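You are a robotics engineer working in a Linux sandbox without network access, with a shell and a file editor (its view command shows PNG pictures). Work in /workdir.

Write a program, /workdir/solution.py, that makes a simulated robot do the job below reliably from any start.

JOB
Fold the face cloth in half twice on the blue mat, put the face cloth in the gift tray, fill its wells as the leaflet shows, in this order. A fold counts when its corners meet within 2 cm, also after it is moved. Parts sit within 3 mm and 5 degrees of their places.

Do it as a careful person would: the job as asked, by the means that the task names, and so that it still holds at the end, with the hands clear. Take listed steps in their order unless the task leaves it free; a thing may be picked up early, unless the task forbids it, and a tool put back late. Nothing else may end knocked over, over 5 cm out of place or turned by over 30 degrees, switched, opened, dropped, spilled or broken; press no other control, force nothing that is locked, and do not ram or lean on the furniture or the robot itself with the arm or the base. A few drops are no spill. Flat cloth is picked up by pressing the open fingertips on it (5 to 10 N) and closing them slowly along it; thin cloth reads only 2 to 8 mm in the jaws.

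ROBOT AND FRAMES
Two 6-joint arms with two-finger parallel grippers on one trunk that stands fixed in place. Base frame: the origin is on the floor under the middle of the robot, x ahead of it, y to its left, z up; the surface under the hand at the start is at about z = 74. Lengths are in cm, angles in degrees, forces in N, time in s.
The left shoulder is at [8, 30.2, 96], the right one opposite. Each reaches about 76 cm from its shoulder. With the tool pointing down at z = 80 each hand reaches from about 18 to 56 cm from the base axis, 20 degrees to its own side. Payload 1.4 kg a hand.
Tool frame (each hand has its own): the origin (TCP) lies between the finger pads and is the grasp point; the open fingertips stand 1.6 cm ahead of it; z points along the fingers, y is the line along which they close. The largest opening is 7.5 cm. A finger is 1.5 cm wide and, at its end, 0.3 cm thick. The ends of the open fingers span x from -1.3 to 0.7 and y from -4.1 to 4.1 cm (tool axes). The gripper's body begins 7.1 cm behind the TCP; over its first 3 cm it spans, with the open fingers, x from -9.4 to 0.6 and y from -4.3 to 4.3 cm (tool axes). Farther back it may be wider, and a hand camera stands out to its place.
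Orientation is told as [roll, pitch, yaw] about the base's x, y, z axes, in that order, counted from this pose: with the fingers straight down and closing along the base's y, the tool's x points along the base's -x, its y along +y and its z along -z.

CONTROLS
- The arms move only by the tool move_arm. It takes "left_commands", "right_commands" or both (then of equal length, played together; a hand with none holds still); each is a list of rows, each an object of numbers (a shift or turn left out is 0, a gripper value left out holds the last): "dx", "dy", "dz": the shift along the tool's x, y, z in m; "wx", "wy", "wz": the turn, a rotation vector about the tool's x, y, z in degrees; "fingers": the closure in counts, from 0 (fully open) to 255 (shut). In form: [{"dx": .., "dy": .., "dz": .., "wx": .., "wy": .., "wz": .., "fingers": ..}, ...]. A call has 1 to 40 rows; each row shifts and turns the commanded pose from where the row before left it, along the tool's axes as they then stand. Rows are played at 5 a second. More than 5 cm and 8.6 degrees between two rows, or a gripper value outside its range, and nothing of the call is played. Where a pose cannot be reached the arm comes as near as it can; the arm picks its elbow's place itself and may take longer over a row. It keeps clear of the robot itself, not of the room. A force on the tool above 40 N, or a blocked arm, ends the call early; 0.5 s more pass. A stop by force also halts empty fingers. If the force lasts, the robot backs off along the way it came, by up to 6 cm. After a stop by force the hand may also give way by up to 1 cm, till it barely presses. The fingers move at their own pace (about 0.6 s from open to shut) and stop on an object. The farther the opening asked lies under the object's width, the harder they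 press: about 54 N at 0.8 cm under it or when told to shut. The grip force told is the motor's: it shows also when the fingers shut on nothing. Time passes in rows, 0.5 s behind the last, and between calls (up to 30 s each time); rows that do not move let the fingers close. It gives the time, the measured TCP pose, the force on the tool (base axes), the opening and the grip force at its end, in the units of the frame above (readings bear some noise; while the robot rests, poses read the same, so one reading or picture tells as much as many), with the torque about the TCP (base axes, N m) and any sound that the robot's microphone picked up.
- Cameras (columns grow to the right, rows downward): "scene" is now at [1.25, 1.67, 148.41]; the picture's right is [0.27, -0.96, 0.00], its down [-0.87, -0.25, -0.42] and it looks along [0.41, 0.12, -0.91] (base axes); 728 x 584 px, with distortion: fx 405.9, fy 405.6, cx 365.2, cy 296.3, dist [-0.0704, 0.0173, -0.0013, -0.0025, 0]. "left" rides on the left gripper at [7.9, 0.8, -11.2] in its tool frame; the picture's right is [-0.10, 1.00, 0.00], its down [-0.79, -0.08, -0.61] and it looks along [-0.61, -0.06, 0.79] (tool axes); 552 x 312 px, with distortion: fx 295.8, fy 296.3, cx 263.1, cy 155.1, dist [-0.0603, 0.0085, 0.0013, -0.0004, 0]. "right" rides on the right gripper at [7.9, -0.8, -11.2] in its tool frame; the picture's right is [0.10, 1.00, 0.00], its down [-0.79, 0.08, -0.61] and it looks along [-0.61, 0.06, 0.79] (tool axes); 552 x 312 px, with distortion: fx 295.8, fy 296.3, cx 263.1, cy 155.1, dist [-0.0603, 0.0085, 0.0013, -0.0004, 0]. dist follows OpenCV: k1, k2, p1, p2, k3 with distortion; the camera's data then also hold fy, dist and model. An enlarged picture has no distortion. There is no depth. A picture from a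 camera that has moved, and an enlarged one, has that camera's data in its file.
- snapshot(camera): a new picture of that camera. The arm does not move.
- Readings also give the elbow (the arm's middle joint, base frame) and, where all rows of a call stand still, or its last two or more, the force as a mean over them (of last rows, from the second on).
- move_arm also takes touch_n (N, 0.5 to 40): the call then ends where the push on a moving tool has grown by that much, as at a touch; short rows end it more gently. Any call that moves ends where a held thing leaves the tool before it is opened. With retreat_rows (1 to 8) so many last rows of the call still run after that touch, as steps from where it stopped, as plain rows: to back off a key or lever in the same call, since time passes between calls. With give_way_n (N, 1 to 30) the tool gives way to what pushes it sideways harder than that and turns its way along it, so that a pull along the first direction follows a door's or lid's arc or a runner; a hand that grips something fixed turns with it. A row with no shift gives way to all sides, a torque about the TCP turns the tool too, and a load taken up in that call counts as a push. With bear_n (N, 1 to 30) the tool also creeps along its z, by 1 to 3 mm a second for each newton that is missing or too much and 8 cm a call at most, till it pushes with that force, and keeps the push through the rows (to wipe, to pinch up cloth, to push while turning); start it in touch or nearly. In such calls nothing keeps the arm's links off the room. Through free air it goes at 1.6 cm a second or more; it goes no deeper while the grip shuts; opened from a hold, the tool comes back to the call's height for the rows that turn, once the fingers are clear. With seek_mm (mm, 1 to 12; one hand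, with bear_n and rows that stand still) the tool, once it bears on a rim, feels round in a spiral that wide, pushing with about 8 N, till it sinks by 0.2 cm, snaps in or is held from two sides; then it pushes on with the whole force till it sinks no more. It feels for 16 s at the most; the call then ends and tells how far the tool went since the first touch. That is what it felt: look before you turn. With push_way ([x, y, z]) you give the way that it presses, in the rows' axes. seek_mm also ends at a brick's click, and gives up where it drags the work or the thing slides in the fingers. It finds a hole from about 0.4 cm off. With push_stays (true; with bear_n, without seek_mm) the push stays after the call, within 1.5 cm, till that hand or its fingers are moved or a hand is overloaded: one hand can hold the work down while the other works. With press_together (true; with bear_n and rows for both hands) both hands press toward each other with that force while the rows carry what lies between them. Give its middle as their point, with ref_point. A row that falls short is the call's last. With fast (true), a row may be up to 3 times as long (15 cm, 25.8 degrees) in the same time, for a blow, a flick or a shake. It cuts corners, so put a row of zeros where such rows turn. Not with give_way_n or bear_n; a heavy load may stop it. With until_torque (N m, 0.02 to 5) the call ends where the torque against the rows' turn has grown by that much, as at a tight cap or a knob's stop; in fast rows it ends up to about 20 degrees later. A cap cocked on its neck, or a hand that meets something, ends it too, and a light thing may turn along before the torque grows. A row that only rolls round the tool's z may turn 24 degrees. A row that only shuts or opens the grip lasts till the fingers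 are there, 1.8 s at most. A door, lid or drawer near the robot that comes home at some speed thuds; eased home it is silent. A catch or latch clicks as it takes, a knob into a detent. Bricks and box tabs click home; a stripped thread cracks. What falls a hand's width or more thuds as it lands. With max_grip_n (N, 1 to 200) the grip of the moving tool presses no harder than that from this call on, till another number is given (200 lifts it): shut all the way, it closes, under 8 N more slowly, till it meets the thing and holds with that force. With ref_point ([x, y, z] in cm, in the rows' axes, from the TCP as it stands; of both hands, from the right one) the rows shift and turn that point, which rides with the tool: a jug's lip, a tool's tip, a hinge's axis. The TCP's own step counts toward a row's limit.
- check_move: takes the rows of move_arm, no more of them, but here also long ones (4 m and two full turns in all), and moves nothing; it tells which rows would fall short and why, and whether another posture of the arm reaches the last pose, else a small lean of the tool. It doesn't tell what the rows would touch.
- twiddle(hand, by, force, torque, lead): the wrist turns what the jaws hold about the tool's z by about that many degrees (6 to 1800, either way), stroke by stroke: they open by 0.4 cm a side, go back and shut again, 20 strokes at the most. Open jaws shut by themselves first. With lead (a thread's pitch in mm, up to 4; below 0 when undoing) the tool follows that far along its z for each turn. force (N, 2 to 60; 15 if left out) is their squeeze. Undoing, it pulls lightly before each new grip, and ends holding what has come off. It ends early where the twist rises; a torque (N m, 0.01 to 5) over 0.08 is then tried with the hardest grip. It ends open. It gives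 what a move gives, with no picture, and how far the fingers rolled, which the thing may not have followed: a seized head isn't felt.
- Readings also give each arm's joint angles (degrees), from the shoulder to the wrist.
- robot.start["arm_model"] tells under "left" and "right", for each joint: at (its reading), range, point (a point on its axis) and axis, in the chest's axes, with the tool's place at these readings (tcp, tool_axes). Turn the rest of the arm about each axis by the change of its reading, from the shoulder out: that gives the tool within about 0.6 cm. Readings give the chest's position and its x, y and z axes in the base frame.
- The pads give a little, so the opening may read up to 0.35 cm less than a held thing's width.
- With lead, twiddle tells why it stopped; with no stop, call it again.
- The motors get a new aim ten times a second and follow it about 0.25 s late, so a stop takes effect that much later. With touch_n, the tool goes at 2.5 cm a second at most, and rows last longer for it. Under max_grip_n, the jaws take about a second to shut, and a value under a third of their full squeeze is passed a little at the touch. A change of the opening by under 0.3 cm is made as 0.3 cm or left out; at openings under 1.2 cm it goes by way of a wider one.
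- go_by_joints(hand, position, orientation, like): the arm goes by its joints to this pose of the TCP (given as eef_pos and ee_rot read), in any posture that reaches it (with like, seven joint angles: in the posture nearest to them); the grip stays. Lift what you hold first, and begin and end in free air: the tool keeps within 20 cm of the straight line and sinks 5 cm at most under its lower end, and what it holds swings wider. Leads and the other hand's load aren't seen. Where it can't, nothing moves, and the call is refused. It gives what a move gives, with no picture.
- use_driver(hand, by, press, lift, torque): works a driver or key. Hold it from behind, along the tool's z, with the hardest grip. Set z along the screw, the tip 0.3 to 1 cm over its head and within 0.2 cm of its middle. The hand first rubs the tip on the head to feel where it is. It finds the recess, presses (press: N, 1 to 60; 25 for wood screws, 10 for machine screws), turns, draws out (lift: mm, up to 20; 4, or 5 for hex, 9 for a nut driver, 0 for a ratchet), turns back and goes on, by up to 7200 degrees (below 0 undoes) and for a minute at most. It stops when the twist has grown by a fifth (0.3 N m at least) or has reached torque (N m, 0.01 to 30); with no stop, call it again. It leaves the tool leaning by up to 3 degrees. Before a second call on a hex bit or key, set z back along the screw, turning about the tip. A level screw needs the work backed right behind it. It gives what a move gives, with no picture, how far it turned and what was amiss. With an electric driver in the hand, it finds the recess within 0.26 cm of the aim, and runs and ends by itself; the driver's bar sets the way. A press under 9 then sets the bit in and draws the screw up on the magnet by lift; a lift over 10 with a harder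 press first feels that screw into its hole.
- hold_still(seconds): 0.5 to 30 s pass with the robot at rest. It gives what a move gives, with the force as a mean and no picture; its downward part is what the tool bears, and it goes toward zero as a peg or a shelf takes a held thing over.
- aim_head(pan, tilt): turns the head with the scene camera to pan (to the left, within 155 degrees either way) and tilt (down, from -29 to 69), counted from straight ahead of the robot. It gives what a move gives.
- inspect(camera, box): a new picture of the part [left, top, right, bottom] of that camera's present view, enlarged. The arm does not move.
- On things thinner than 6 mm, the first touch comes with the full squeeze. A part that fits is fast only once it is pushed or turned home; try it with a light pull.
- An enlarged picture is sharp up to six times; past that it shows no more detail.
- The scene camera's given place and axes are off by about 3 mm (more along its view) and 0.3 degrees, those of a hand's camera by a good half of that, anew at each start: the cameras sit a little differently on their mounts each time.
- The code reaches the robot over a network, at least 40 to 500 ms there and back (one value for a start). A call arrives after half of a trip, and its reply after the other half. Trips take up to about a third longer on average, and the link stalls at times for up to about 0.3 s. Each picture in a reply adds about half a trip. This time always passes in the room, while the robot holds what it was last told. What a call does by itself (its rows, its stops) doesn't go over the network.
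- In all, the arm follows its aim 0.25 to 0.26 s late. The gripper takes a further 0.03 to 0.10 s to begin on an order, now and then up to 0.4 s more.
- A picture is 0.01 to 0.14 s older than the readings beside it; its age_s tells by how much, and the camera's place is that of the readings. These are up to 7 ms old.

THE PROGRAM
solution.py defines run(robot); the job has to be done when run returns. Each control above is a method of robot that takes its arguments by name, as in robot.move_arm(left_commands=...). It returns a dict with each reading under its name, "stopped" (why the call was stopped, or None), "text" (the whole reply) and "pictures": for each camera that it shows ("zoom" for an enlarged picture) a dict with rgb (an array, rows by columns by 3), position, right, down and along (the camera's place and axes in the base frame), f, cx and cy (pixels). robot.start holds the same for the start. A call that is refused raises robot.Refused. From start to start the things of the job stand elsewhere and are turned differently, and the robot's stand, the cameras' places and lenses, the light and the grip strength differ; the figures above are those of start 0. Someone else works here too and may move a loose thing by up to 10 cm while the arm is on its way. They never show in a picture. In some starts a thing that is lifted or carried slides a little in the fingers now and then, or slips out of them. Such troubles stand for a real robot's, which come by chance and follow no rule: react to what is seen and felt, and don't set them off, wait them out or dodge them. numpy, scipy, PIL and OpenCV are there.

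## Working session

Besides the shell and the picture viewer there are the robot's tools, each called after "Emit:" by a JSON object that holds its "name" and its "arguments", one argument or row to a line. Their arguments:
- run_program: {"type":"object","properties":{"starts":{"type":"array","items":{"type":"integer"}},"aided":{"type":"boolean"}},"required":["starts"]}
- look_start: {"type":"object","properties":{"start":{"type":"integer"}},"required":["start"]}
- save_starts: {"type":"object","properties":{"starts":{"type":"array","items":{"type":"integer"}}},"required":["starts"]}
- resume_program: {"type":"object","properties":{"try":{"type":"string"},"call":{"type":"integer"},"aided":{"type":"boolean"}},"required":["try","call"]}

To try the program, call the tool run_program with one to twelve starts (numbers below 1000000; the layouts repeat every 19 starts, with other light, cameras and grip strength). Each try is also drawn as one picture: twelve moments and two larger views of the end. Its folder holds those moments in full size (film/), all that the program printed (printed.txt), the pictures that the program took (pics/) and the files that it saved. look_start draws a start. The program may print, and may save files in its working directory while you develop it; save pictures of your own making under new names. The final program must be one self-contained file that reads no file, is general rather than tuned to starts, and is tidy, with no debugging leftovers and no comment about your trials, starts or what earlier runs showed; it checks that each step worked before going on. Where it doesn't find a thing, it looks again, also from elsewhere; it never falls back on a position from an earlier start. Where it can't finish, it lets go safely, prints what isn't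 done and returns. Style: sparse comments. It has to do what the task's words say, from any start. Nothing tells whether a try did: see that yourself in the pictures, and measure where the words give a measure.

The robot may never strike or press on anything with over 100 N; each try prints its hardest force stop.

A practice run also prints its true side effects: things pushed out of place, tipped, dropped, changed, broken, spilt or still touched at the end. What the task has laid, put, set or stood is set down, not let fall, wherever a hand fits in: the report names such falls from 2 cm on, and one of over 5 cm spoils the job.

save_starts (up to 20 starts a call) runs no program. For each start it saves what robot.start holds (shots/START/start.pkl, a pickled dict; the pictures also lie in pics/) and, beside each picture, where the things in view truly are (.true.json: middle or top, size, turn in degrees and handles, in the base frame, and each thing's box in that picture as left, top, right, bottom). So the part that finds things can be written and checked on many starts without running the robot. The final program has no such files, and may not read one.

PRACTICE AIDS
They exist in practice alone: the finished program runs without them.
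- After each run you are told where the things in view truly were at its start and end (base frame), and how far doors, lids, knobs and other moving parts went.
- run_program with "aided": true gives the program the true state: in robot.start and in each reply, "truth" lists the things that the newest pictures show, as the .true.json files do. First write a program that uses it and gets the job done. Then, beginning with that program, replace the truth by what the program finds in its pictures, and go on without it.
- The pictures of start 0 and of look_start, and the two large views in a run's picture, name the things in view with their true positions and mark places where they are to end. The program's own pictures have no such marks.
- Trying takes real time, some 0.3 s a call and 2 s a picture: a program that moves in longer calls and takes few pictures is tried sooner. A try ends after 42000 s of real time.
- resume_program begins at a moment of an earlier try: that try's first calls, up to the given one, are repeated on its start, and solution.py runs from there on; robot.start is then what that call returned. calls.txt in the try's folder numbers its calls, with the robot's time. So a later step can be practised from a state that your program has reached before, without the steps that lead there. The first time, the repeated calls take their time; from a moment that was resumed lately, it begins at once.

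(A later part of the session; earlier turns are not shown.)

```bash
cd /workdir && cat src/j_cloth.py src/z_run.py
```

```text
class Hold:
    """A hand at a point of the cloth's edge, or at many. A stage is: run in from that point, height, tip, opening."""

    def __init__(self, hand, flip, lean, edge, inward, floor=MAT_Z):
        self.hand, self.flip, self.lean = hand, flip, lean
        self.edge, self.inward = at(edge, floor), inward

    def moved(self, edge, inward, floor=MAT_Z):
        return Hold(self.hand, self.flip, self.lean, edge, inward, floor)

    def pose(self, stage):
        R = tipped(self.inward + 90 * self.flip, self.lean, self.inward, stage[2])
        p = self.edge + way(self.inward) * stage[0] + UP * stage[1] - R @ FINGERTIP
        return p, np.broadcast_to(R, p.shape + (3,))

    def path(self, stages):
        return [self.pose(stage) for stage in stages]

    def ease(self, room, stages):
        ease = np.full(self.edge.shape[:-1] or 1, 1.8)
        for stage in stages:
            p, R = self.pose(stage)
            left = ease > 0
            if left.any():
                ease[left] = np.minimum(ease[left], room.ease(self.hand, p.reshape(-1, 3)[left], R.reshape(-1, 3, 3)[left], stage[3]))
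        return ease


class Pinch:
    """The inner finger stands on the cloth at this depth, and the outer one slides in from beside the edge."""

    def __init__(self, depth, tip, press, least):
        self.depth, self.tip, self.press, self.least = depth, tip, press, least
        self.opening = (depth + 0.9) / way(tip)[0]
        self.stages = [self.stage(self.opening), self.stage(0.4, 4)]

    def stage(self, opening, lift=0):
        half = way(self.tip) * opening / 2
        return self.depth - half[0], 0.1 + abs(half[1]) + lift, self.tip, opening


class Ridge:
    """Both fingers stand on the folded cloth at this depth from its corner, and draw up a ridge along its diagonal."""
    depth, opening, press = 5.7, 7.5, 9

    def stage(self, opening, lift=0):
        return self.depth, 1.1 + lift, 0, opening


class Folder:
    """Spreads the cloth, folds it twice and puts it in the tray."""
    CORNER, STACK = Pinch(3.2, 0, 7, 0.15), Ridge()
    # Pinches for the two-layered end, with the outer finger ever lower, and the openings that tell of both layers.
    ENDS = [(Pinch(4.3, tip, 9, 0.58), wanted) for tip, wanted in ((4, (0.55, 1.2)), (7, (0.55, 1.2)), (9, (0.55, 7.5)), (7, (0.0, 7.5)))]
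    INSET, STRIPE, END_FROM_EDGE, END_RUN = 2.0, 11.25, (4.3, 4.35), {1: -0.05, -1: -0.5}
    # The second fold draws the outer layer in, so the first lays the inner one a little aside and slack.
    ASIDE, SLACK, END_AIM = 1.35, 0.8, (-0.3, 1.0)
    HANG = [(2, 16.5, 25, 0.4)] + [(-4, 27.9, 25, 0.4)] * 4
    LAY = [(-3, 25.4, 25, 0.4), (3.5, 21.4, 25, 0.4), (15.5, 9.4, 25, 0.4)]
    BACK = [(12, 9.5, 25, 0.4), (7, 5.8, 25, 0.4), (2.8, 2.6, 25, 0.4)]
    DROP = [(2.4, 1.8, 25, 3.0), (-0.3, 5.2, 17, 3.0), (-1.3, 8.6, 0, 3.0)]
    END_UP = [(7, 4.3, 0, 0.8)]
    END_OVER = [(-13.5, 8.5, -10, 0.8), (-7.1, 6.5, -25, 0.8)]
    END_DOWN = [(-3.9, 4, -25, 0.8), (-4.25, 4, -25, 0.8)]
    END_DROP = [(-3.85, 3, -25, 4.3), (-2.5, 3.5, 0, 4.3), (0.6, 4.1, 20, 4.3), (3.6, 4.6, 20, 4.3), (3.9, 8.5, 10, 4.3)]
    STACK_UPS = [[(5.7, 3.1, 0, 1.5), (12.7, 10.1, 0.6 * tip, 1.5), (12.7, 17.7, tip, 1.5)] for tip in (0, -25, 25)]

    def __init__(self, worker):
        self.worker, self.room = worker, worker.room
        self.ahead, self.side, self.seen, self.weave = 0.0, 1, None, None
        self.done, self.tried = 0, []
        self.ways, self.ridge_ways = (list(product(worker.hands, flips, (0, 15, 30, -15))) for flips in ((1, -1), (0, 2)))

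    def mask(self, view, area, in_tray=False):
        w = self.worker
        hidden = cover(view, [w.board.box()] + [w.tray.box()] * (not in_tray) + [f.solid() for f in w.found.values()], 2)
        shown = cover(view, [at(area, MAT_Z)]) & cover(view, [at(w.mat_area, MAT_Z)]) & ~(hidden | w.robot_in(view))
        return cloth_mask(view, w.mat, shown, in_tray)

    def outline(self, round_about=None, levels=(CLOTH_TOP,), in_tray=False):
        """The cloth's outline, from an enlarged picture of that area or of where it is found."""
        w = self.worker
        if round_about is None:
            view = w.snap()
            self.seen = self.mask(view, rectangle(((w.back - w.mat_front) / 2, 55), ((w.back + w.mat_front) / 2, 15)))
            round_about = outline_of(view, self.seen)
            if not len(round_about):
                raise Mishap('the cloth is not to be seen')
        low, high = round_about[:, :2].min(0) - 3, round_about[:, :2].max(0) + 3
        low[0] = max(low[0], w.mat_front + 0.3)
        area = rectangle((high - low) / 2, (high + low) / 2)
        view = w.zoom(w.view, at(area, MAT_Z + 1))
        return outline_of(view, self.mask(view, area, in_tray), levels)

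    def quad(self, layers, length):
        """The corners of the folded cloth, if it lies square with about that length."""
        quad = quad_of(self.outline(levels=CLOTH_TOP + np.array([0, 0.8 * (layers - 1)])), self.ahead)
        if quad is None or abs(dist(quad, np.roll(quad, -1, 0)) - [CLOTH_SIDE / 2, length] * 2).max() > 2.6:
            raise Mishap('the folded cloth does not lie square')
        self.ahead = heading(quad[2] - quad[1]) - 90
        return quad

    def unmoved(self):
        """Whether what shows of the cloth's rim is where it was seen."""
        w, view = self.worker, self.worker.snap()
        cloth, mat = cloth_and_mat(view, w.mat)
        clear = w.robot_in(view) == 0
        inside = clear & ndi.binary_erosion(self.seen, iterations=3)
        return (mat > np.maximum(cloth, 0.4))[inside].sum() < 30 + 0.03 * inside.sum()

    def edge_seen(self, hand, ends, out, height):
        """How far out from these two points the hand's camera sees the cloth's edge, or None."""
        view = self.worker.snap(hand)
        shown = self.worker.fingers_in(view, hand) == 0
        cloth = warm_share(view, shown & (cover(view, [np.vstack([ends - 3.2 * out, ends + 4.2 * out])]) > 0))
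        return edge_offsets(view, cloth * shown, (1 - cloth) * shown, ends[:, :2], out, MAT_Z + height, 3.2)

    def sighted(self, hold):
        """The hold, moved onto the cloth's edge as the hand's own camera sees it."""
        out = -way(hold.inward)
        offsets = self.edge_seen(hold.hand, hold.edge + np.cross(UP, out) * [[-1.8], [1.8]], out, 0.5)
        if offsets is None:
            return hold
        if abs(offsets.mean()) > 2.2:
            raise Mishap('the edge of the cloth is not where it was')
        return hold.moved(hold.edge + out * offsets.mean(), hold.inward)

    def slide(self, hold, stages, openings, shift=0.0, **options):
        """Moves the hand in step with its fingers, which are quicker by a row."""
        poses = hold.path(stages[1:] + stages[-1:] * 2)
        self.worker.move({hold.hand: [(p + shift, R, opening) for (p, R), opening in zip(poses, np.r_[openings, openings[-1]])]}, **options)

    def pinch(self, hold, pinch):
        """Presses, shuts the fingers and lifts them a little; gives the thickness that they have caught."""
        w, hand = self.worker, hold.hand
        above, R = hold.pose(pinch.stage(pinch.opening))
        w.go(hand, above + UP * 1.3)
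        w.settle([hand])
        push = dict(bear_n=pinch.press, push_way=(R.T @ -UP).tolist())
        w.stay(hand, 7, may_stop=True, **dict(push, bear_n=3.0))
        w.stay(hand, 7, may_stop=True, **push)
        miss, openings = hand.p - above, np.linspace(pinch.opening, 0, 9)
        self.slide(hold, [pinch.stage(a) for a in openings], openings, miss, may_stop=True, max_grip_n=200, **push)
        if hand.opening > 1.4 or hand.grip < 5:
            w.jaws([hand], 0)
        caught = hand.opening
        w.go(hand, hand.p + UP * 1.5)
        return caught * (hand.opening > 0.15)

    def put_back(self, hold, pinch):
        openings, lift = np.linspace(0.8, pinch.opening, 6), 0.5 if hold.hand.opening > 0.15 else 4
        self.worker.move({hold.hand: hold.path([pinch.stage(0.8, lift)])})
        self.slide(hold, [pinch.stage(a, lift) for a in openings], openings, may_stop=True)
        self.worker.move({hold.hand: hold.path([pinch.stage(pinch.opening, 4)])}, step=2)

    def approach(self, holds, pinch):
        w = self.worker
        for hold in holds:
            w.jaws([hold.hand], pinch.opening)
            w.travel(hold.hand, *hold.pose(pinch.stage(pinch.opening, 4)))
        if not self.unmoved():
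            raise Mishap('the cloth was moved')
        if w.tray_moved():
            raise Mishap('the tray was moved')

    def grasp(self, holds, pinch, tries=1, wanted=(0.0, 7.5)):
        """Pinches the cloth, and puts it back if the fingers do not hold the wanted thickness."""
        self.approach(holds, pinch)
        for hold in holds:
            for _ in range(tries):
                hold = self.sighted(hold)
                if self.pinch(hold, pinch) > pinch.least and wanted[0] < hold.hand.opening < wanted[1]:
                    break
                self.put_back(hold, pinch)
            else:
                raise Mishap('the %s fingers did not catch the cloth well' % hold.hand.name)

    def carry(self, holds, stages, step=1.5):
        self.worker.move({hold.hand: hold.path(stages) for hold in holds}, step=step)
        if any(hold.hand.opening < 0.15 for hold in holds):
            raise Mishap('the cloth slipped from the fingers')

    def hanging(self, hands):
        """A solid round the cloth that hangs from these hands."""
        spread = 5 if len(hands) > 1 else 8
        below = [hand.p + grid((-spread, spread), (-spread, spread), (0, MAT_Z - hand.p[2])) for hand in hands]
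        return [np.vstack(below)]

    def let_go(self, holds, stages):
        w, hands = self.worker, [hold.hand for hold in holds]
        self.carry(holds, stages[:1])
        w.jaws(hands, stages[0][3])
        self.carry(holds, stages[1:], 2)
        w.park(*hands)

    def corner_hold(self, hand, flip, lean, corner, yaw, side):
        """A hand on the edge that leaves the corner with that heading; side is 1 at the edge's left end."""
        return Hold(hand, flip, lean, corner + way(yaw)[..., :2] * self.INSET, yaw - 90 * side)

    def corner_holds(self, ends):
        """For the right and the left hand, the ways to hold its end of an edge."""
        return [[self.corner_hold(hand, hand.side, lean, *end, hand.side) for lean in leans]
                for hand, end, leans in zip(self.worker.hands[::-1], ends, ((20, 30, 10, 38), (10, 20, 0, 30)))]

    def apart(self, *holds):
        """The gap between the two hands as they pinch."""
        one, other = (Room.BALLS[:, :3] @ R.T + p for p, R in (hold.pose(self.CORNER.stage(0.4)) for hold in holds))
        return (dist(one[:, None], other) - Room.BALLS[:, 3:] - Room.BALLS[:, 3]).min()

    def plan_corners(self, pairs):
        """Holds for both hands on one of these pairs of corners, or None."""
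        for right, left in pairs:
            ways = self.corner_holds([(right.p, right.ahead), (left.p, left.behind)])
            ways = [[(hold.ease(self.room, self.CORNER.stages)[0], i, hold) for i, hold in enumerate(some)] for some in ways]
            fit, holds = max(((min(one, other, self.apart(a, b) - 1.5, 1.0) - (i + j) / 50, [a, b])
                              for (one, i, a), (other, j, b) in product(*ways)), key=lambda option: option[0])
            if fit > 0.45:
                return holds

    def gaps(self, rims):
        return np.minimum(self.room.gap(rims, far=5.0), rims[..., 0].min(-1) - self.worker.mat_front + 1)

    def drags(self, outline, held, other, side):
        """Ways to drag one corner till its edge is taut: how well both hands then get at that edge, the hold, and where it ends."""
        goals = held.p + grid(np.arange(-20, 21, 2), np.arange(-20, 21, 2))
        goals = goals[dist(goals, other.p) > (25 if other.flaw < 2.2 else 32)]
        if held.flaw > 3.5 or not len(goals):
            return
        trails = goals + unit(other.p - goals) * np.minimum(dist(goals, other.p), 26.5)[:, None]
        rim, yaws = outline[::8], heading(trails - goals)
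        share = (dist(rim, other.p) / (dist(rim, other.p) + dist(rim, held.p)))[:, None]
        swept = rim + share * (goals - held.p)[:, None] + (1 - share) * (trails - other.p)[:, None]
        value = np.minimum(self.gaps(at(swept, MAT_Z)), 3.5) / 2 - dist(goals, held.p) / 15 - held.flaw / 5
        ways = self.corner_holds([(goals, yaws), (trails, yaws + 180)][::-side])
        value += np.min([np.max([hold.ease(self.room, self.CORNER.stages) for hold in some], 0) for some in ways], 0).clip(-3, 1.3)
        some, yaw = np.argsort(-value)[:25], held.behind if side > 0 else held.ahead
        for how in self.ways:
            hold, there = self.corner_hold(*how, held.p, yaw, side), self.corner_hold(*how, goals[some], yaws[some], side)
            ease = np.minimum(hold.ease(self.room, self.CORNER.stages), there.ease(self.room, self.DROP)).clip(max=1.0)
            total = value[some] + ease + 5 * (ease > 0.3) - abs(hold.lean) / 100 - abs(wrap(yaws[some] - yaw)) / 150
            best = total.argmax()
            if ease[best] > 0:
                yield total[best], hold, hold.moved(there.edge[best], there.inward[best])

    def plan_drag(self, outline, pairs):
        """Where no two corners show on one edge, a corner's edge is drawn out of the heap."""
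        edges = [(pair[k], pair[1 - k], 2 * k - 1) for pair in pairs[:1] for k in (0, 1)]
        edges = edges or [(corner, Corner(outline, round((corner.run - side * CLOTH_SIDE) / 0.2)), side)
                          for corner in corners_of(outline)[:3] for side in (1, -1)]
        drags = [drag for edge in edges for drag in self.drags(outline, *edge)]
        if not drags:
            raise Mishap('no corner of the cloth is in reach')
        return max(drags, key=lambda drag: drag[0])[1:]

    def free_corners(self):
        """Holds on two corners of one edge; the cloth is dragged by one corner until there are such."""
        for _ in range(4):
            outline = self.outline()
            pairs = corner_pairs(outline)
            holds = self.plan_corners(pairs)
            if holds:
                return holds
            hold, there = self.plan_drag(outline, pairs)
            self.grasp([hold], self.CORNER, 2)
            self.carry([there], self.BACK[-1:])
            self.let_go([there], self.DROP)
        raise Mishap('two corners of the cloth could not be got at')

    def edge_hold(self, hand, lean, origin, ahead, slack=0.0):
        """A hand at its end of the edge that has its middle at origin; the more it leans, the lower its corner hangs."""
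        place = origin + way(ahead + 90)[..., :2] * hand.side * ((CLOTH_SIDE - slack) / 2 - self.INSET)
        return Hold(hand, -hand.side, lean, place, ahead, MAT_Z + lean / 30)

    def tray_holds(self, hold):
        """The four ways to lay the cloth, held at its open corner, in the tray."""
        tray = self.worker.tray
        inward = tray.pose[2] + 45 + 90 * np.arange(4)
        return hold.moved(tray.world(Tray.COMPARTMENT) - way(inward) * 9.6, inward, MAT_Z + Tray.FLOOR)

    def plan_spread(self, holds):
        """Where to lay the cloth out so that all later steps are in reach: its near edge's middle, heading, leans, and the end to fold over."""
        w, room = self.worker, self.room
        x = grid(np.arange(max(27, w.mat_front + 4.5), 39, 1.5), np.arange(-2, 38, 0.75), np.arange(-18, 19, 6))
        rim = along(rectangle((8.5, CLOTH_SIDE / 2), (8.5, 0)), 1.5)[0]
        gaps = self.gaps(at(x[:, None, :2], MAT_Z) + at(rim, 0) @ turn(UP, x[:, 2]).swapaxes(1, 2))
        x, gaps = (a[gaps > min(1.5, gaps.max() - 0.5)] for a in (x, gaps))
        leans, stages = (10, 20, 30), [self.HANG[-1], self.LAY[-1]] + self.DROP
        first = np.array([[self.edge_hold(hold.hand, lean, x[:, :2], x[:, 2]).ease(room, stages) - abs(lean - hold.lean) / 40
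                           for lean in leans] for hold in holds])
        keep = np.argsort(-first.max(1).min(0) - np.minimum(gaps, 3.5) / 2)[:300]
        x, gaps, first, scores = x[keep], gaps[keep], first[..., keep], []
        for side in (1, -1):
            def end(side, run):
                return x[:, :2] + (way(x[:, 2]) * run + way(x[:, 2] + 90) * side * CLOTH_SIDE / 2)[:, :2], x[:, 2] - 90 * side
            second = [self.second_ease(Hold(*how, *end(side, 4.5)), end(-side, 4.5)[0]) for how in self.ways]
            third = [self.stack_ease(Hold(*how, end(-side, 0)[0], x[:, 2] + 45 * side)).max(0) for how in self.ridge_ways]
            ease = np.array([*first.max(1), np.max(second, 0), np.max(third, 0)])
            scores.append(ease.min(0) + 0.1 * ease.sum(0) + np.minimum(gaps, 3.5) / 2 - abs(x[:, 2]) / 60 - x[:, 0] / 60 + 0.15 * side)
        other, best = np.unravel_index(np.argmax(scores), np.shape(scores))
        return x[best, :2], x[best, 2], [leans[e[:, best].argmax()] for e in first], 1 - 2 * other

    def fold_once(self):
        """Hangs the cloth by two corners, lays over half of it down, and brings those corners back onto the other two."""
        w, holds = self.worker, self.free_corners()
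        origin, ahead, leans, self.side = self.plan_spread(holds)
        hands = [hold.hand for hold in holds]

        def edge(slack=0.0):
            return [self.edge_hold(hand, lean, origin, ahead, slack) for hand, lean in zip(hands, leans)]
        self.grasp(holds, self.CORNER, 3)
        self.carry(holds, [self.CORNER.stage(0.4, 6.5)], 2.5)
        w.settle(hands, 0.3, 1)
        self.carry(edge(), self.HANG, 2.5)
        if w.tray_moved(self.hanging(hands)):
            origin, ahead, leans, self.side = self.plan_spread(holds)
            self.carry(edge(), self.HANG[1:], 2.5)
        for again in range(3):
            if again:
                self.carry(edge(), self.LAY[1::-1] + self.HANG[1:], 2.5)
            self.carry(edge(), self.LAY)
            corners = self.laid_corners(origin, ahead)
            if corners is not None:
                break
        else:
            raise Mishap('the cloth did not lie out flat')
        self.ahead, shifts = heading(corners[1] - corners[0]) - 90, np.zeros(2)
        self.weave = Weave(w.look, corners[::self.side][1], self.inwards(-self.side))
        for enough in (0.5, 0.6, np.inf):
            origin = corners.mean(0) + (way(self.ahead) * shifts.mean() - way(self.ahead + 90) * self.side * self.ASIDE)[:2]
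            ahead = self.ahead + np.degrees((shifts[0] - shifts[1]) / CLOTH_SIDE)
            self.carry(edge(self.SLACK), self.BACK)
            w.settle(hands, 0.2, 2)
            leads = self.corner_leads(corners)
            if leads is None or abs(leads).max() < enough:
                break
            self.carry(edge(self.SLACK), self.BACK[1::-1])
            shifts = (shifts - 0.8 * leads).clip(-1.3, 1.3)
        self.let_go(edge(self.SLACK), self.DROP)

    def laid_corners(self, origin, ahead):
        """The right and the left corner that lie on the mat; None unless a straight edge runs between them."""
        outline = self.outline(origin + rectangle((5, 15), (2, 0)) @ turn(UP, ahead)[:2, :2].T)
        found = [corner for corner in corners_of(outline) if corner.flaw < 3]
        ends = [origin + way(ahead + 90 * side)[:2] * CLOTH_SIDE / 2 for side in (-1, 1)]
        corners = np.array([min((corner.p for corner in found), key=lambda p: dist(p, end), default=origin) for end in ends])
        if dist(corners, ends).max() < 6 and abs(dist(*corners) - CLOTH_SIDE) < 1.3:
            run, off = ((outline - corners.mean(0)) @ turn(UP, heading(corners[1] - corners[0]))[:2, :2]).T
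            if np.ptp(off[(abs(run) < 12.5) & (off > -4)]) < 0.85:
                return corners

    def corner_leads(self, corners):
        """How far the two held corners would come to lie ahead of these, told by the stripe on the top layer."""
        w, out = self.worker, way(self.ahead)
        view = w.zoom(w.view, [at(corners, MAT_Z) + out * run for run in (-3, 17)])
        shares = colour_shares(view, w.mat)
        return edge_offsets(view, shares['cream'] + shares['white'], shares['purple'], corners + out[:2] * self.STRIPE, out, MAT_Z + 2)

    def second_ease(self, hold, goal):
        ease = np.minimum(hold.ease(self.room, self.ENDS[0][0].stages), hold.moved(goal, hold.inward).ease(self.room, self.END_OVER + self.END_DROP))
        return ease.clip(max=1.3) - (hold.lean / 30) ** 2 - 0.3 * (hold.lean < 0)

    def choose(self, ways, edge, inward, score):
        """The best hold at this point of an edge; one that has failed before counts for less."""
        how = max(ways, key=lambda how: score(Hold(*how, edge, inward)) - 0.15 * self.tried.count(how))
        self.tried.append(how)
        return Hold(*how, edge, inward)

    def onto_end(self, hold, corner):
        """The hold, moved onto the end that lies at this corner as the hand's own camera sees it."""
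        out = way(hold.inward)
        offsets = self.edge_seen(hold.hand, at(corner, MAT_Z) + way(self.ahead) * [[0.5], [11]], out, 1.2)
        run = (at(corner, MAT_Z) - hold.edge) @ out + (-0.3 if offsets is None else offsets[0])
        bunched = 1.5 * max(0, hold.hand.opening - 0.72)
        return hold.moved(hold.edge + out * (run + self.END_RUN[self.side] + bunched), hold.inward)

    def inwards(self, side):
        """The cloth's axes from its right (1) or left (-1) near corner."""
        return np.array([way(self.ahead), way(self.ahead + 90 * side)])[:, :2]

    def lay_end(self, hold, corner):
        """Lowers the held end, and does so anew with a shift while the cloth's pattern shows that it would miss this corner."""
        w, axes, shift, stages = self.worker, self.inwards(self.side), np.zeros(2), self.END_DOWN
        for enough, creep in ((0.17, 0.45), (0.22, 0), (0.3, 0), (np.inf, 0)):
            there = hold.moved(hold.edge[:2] + shift @ axes, hold.inward)
            self.carry([there], stages)
            w.settle([hold.hand], 0.15, 2)
            offset = self.weave.offset(w.look, corner, axes, MAT_Z + 2.8)
            if offset is None:
                break
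            change = ((self.END_AIM - offset) * [0.4, 1] - shift * [0.45, 0]) @ [[1, 0.45], [0, 1]]
            if abs(change).max() < enough:
                break
            shift, stages = (shift + change - [0, creep]).clip(-1.5, 1.5), self.END_OVER[::-1] + self.END_OVER[1:] + self.END_DOWN
        return there

    def fold_twice(self):
        """Brings one end over onto the other."""
        quad = self.quad(2, CLOTH_SIDE)
        near, far = quad[[0, 3]][::-self.side], quad[[1, 2]][::-self.side]
        start, goal = near + unit(far - near) * np.c_[list(self.END_FROM_EDGE)]
        hold = self.choose(self.ways, start, self.ahead - 90 * self.side, lambda hold: self.second_ease(hold, goal)[0] + 0.1 * hold.flip * self.side)
        pinch, wanted = self.ENDS[min(len(self.tried), len(self.ENDS)) - 1]
        self.grasp([hold], pinch, wanted=wanted)
        self.carry([hold], self.END_UP)
        over = hold.moved(goal, hold.inward)
        self.carry([over], self.END_OVER)
        self.let_go([self.lay_end(self.onto_end(over, near[1]), near[1])], self.END_DROP)

    def lift_eases(self, hold):
        """The ease of each way to lift the folded cloth at this hold, or to lay it down there."""
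        low = hold.ease(self.room, [self.STACK.stage(7.5, 0.7)]).clip(max=1.2)
        return np.array([np.minimum(low, hold.ease(self.room, up[1:])) - 0.15 * (up[1][2] != 0) for up in self.STACK_UPS])

    def stack_up(self, hold):
        return self.STACK_UPS[self.lift_eases(hold).argmax()]

    def stack_ease(self, hold):
        here, there = self.lift_eases(hold).max(0), self.lift_eases(self.tray_holds(hold)).max(0)[:, None]
        return np.minimum(here, there) + 0.1 * (here + there - 2.4) - abs(hold.lean) / 60

    def smooth_out(self, hold):
        """Sets the ridge down and spreads it with the fingers, so that the layers go back as they came."""
        w, hand = self.worker, hold.hand
        w.go(hand, *hold.pose(self.STACK.stage(1.5, 2)))
        w.settle([hand], 0.2, 1)
        p, R = hold.pose(self.STACK.stage(1.5, 0.5))
        push = dict(bear_n=4.5, push_way=(R.T @ -UP).tolist(), may_stop=True)
        w.go(hand, p, step=1.2)
        w.stay(hand, 5, **push)
        w.move({hand: [(hand.p, R, opening) for opening in np.linspace(hand.opening, 7.5, 8)]}, **push)
        w.go(hand, p + UP * 7, step=2)

    def to_tray(self):
        """Lifts the folded cloth near its open corner and drags it down into the tray."""
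        w, quad = self.worker, self.quad(4, CLOTH_SIDE / 2)
        corner, inward = quad[[0, 3][::self.side][0]] + [0.2, 0.6] @ self.inwards(self.side), self.ahead + 45 * self.side

        def scores(hold):
            return self.stack_ease(hold)[:, 0] - abs(wrap(self.tray_holds(hold).inward - inward)) / 600
        hold = self.choose(self.ridge_ways, corner, inward, lambda hold: scores(hold).max())
        hand = hold.hand
        self.approach([hold], self.STACK)
        for least in np.array([1.4, 1.36, 1.33]) - 0.08 * len(self.tried):
            if self.pinch(hold, self.STACK) > least:
                break
            self.smooth_out(hold)
        else:
            raise Mishap('the fingers did not catch all layers')
        self.carry([hold], self.stack_up(hold), 1.8)
        w.settle([hand], 0.3, 1)
        for _ in range(4):
            there, best = self.tray_holds(hold), scores(hold).argmax()
            over = hold.moved(there.edge[best], there.inward[best], there.edge[best, 2])
            up = self.stack_up(over)
            above = over.pose(up[-1])
            w.move({hand: list(zip(*hand.kin.arc(hand.aim, above, 4))) + [above] * 3}, step=2.5)
            if not w.tray_moved(self.hanging([hand])):
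                self.carry([over], up[1::-1])
                if not w.tray_moved(self.hanging([hand])):
                    break
                self.carry([over], up[1:])
        with suppress(Mishap):
            self.smooth_out(over)
        self.back_off()

    def check_in_tray(self):
        w = self.worker
        area = w.tray.world(at(rectangle((9.5, 9.5), Tray.COMPARTMENT[:2]), 0))
        outline = self.outline(area, CLOTH_TOP + Tray.FLOOR + np.array([0, 2.4]), True)
        if len(outline) < 150 or outside_by(area[:, :2], outline).max() > 1.5:
            raise Mishap('the cloth does not lie in the tray')
        w.cloth_packed = True

    def back_off(self):
        """Lays down what the hands hold of the cloth, and takes them away."""
        w = self.worker
        for hand in w.hands:
            hand.resync()
        holding = [hand for hand in w.hands if hand.width == 0 and hand.opening > 0.15]
        if holding:
            drops = [max(0, hand.p[2] - MAT_Z - 7) for hand in holding]
            w.move({hand: [(hand.p + drop * (way(self.ahead) / 2 - UP), hand.R)] for hand, drop in zip(holding, drops)}, 1.5, may_stop=True)
        away = [hand for hand in w.hands if not w.parked(hand)]
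        if away:
            w.jaws(away, 4.0, may_stop=True)
            w.move({hand: [(at(hand.p, max(hand.p[2], MAT_Z + 12)), hand.R)] for hand in away}, 2, may_stop=True)
        for hand in away:
            w.park(hand)

    def step(self):
        self.worker.survey()
        (self.fold_once, self.fold_twice, self.to_tray, self.check_in_tray)[self.done]()
        self.done, self.tried = self.done + 1, []

    def fold_and_pack(self):
        persist(self.step, self.back_off, lambda: self.done == 4, 11)


def run(robot):
    worker = Worker(robot)
    folder, packer = Folder(worker), Packer(worker)
    try:
        worker.get_ready()
        folder.fold_and_pack()
        packer.fill_wells()
        print('The cloth is folded and in the tray, and the wells are filled.')
    except (Mishap, robot.Refused) as mishap:
        left = ['first fold', 'second fold'][folder.done:] + ['cloth into the tray'] * (not worker.cloth_packed)
        left += ['%s into its well' % good.name for good in worker.goods if good not in worker.packed]
        print('Stopped, as %s. Not done: %s.' % (mishap, ', '.join(left)))
        for tidy in (packer.put_away, packer.back_off):
            with suppress(Mishap, robot.Refused):
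                tidy()
```

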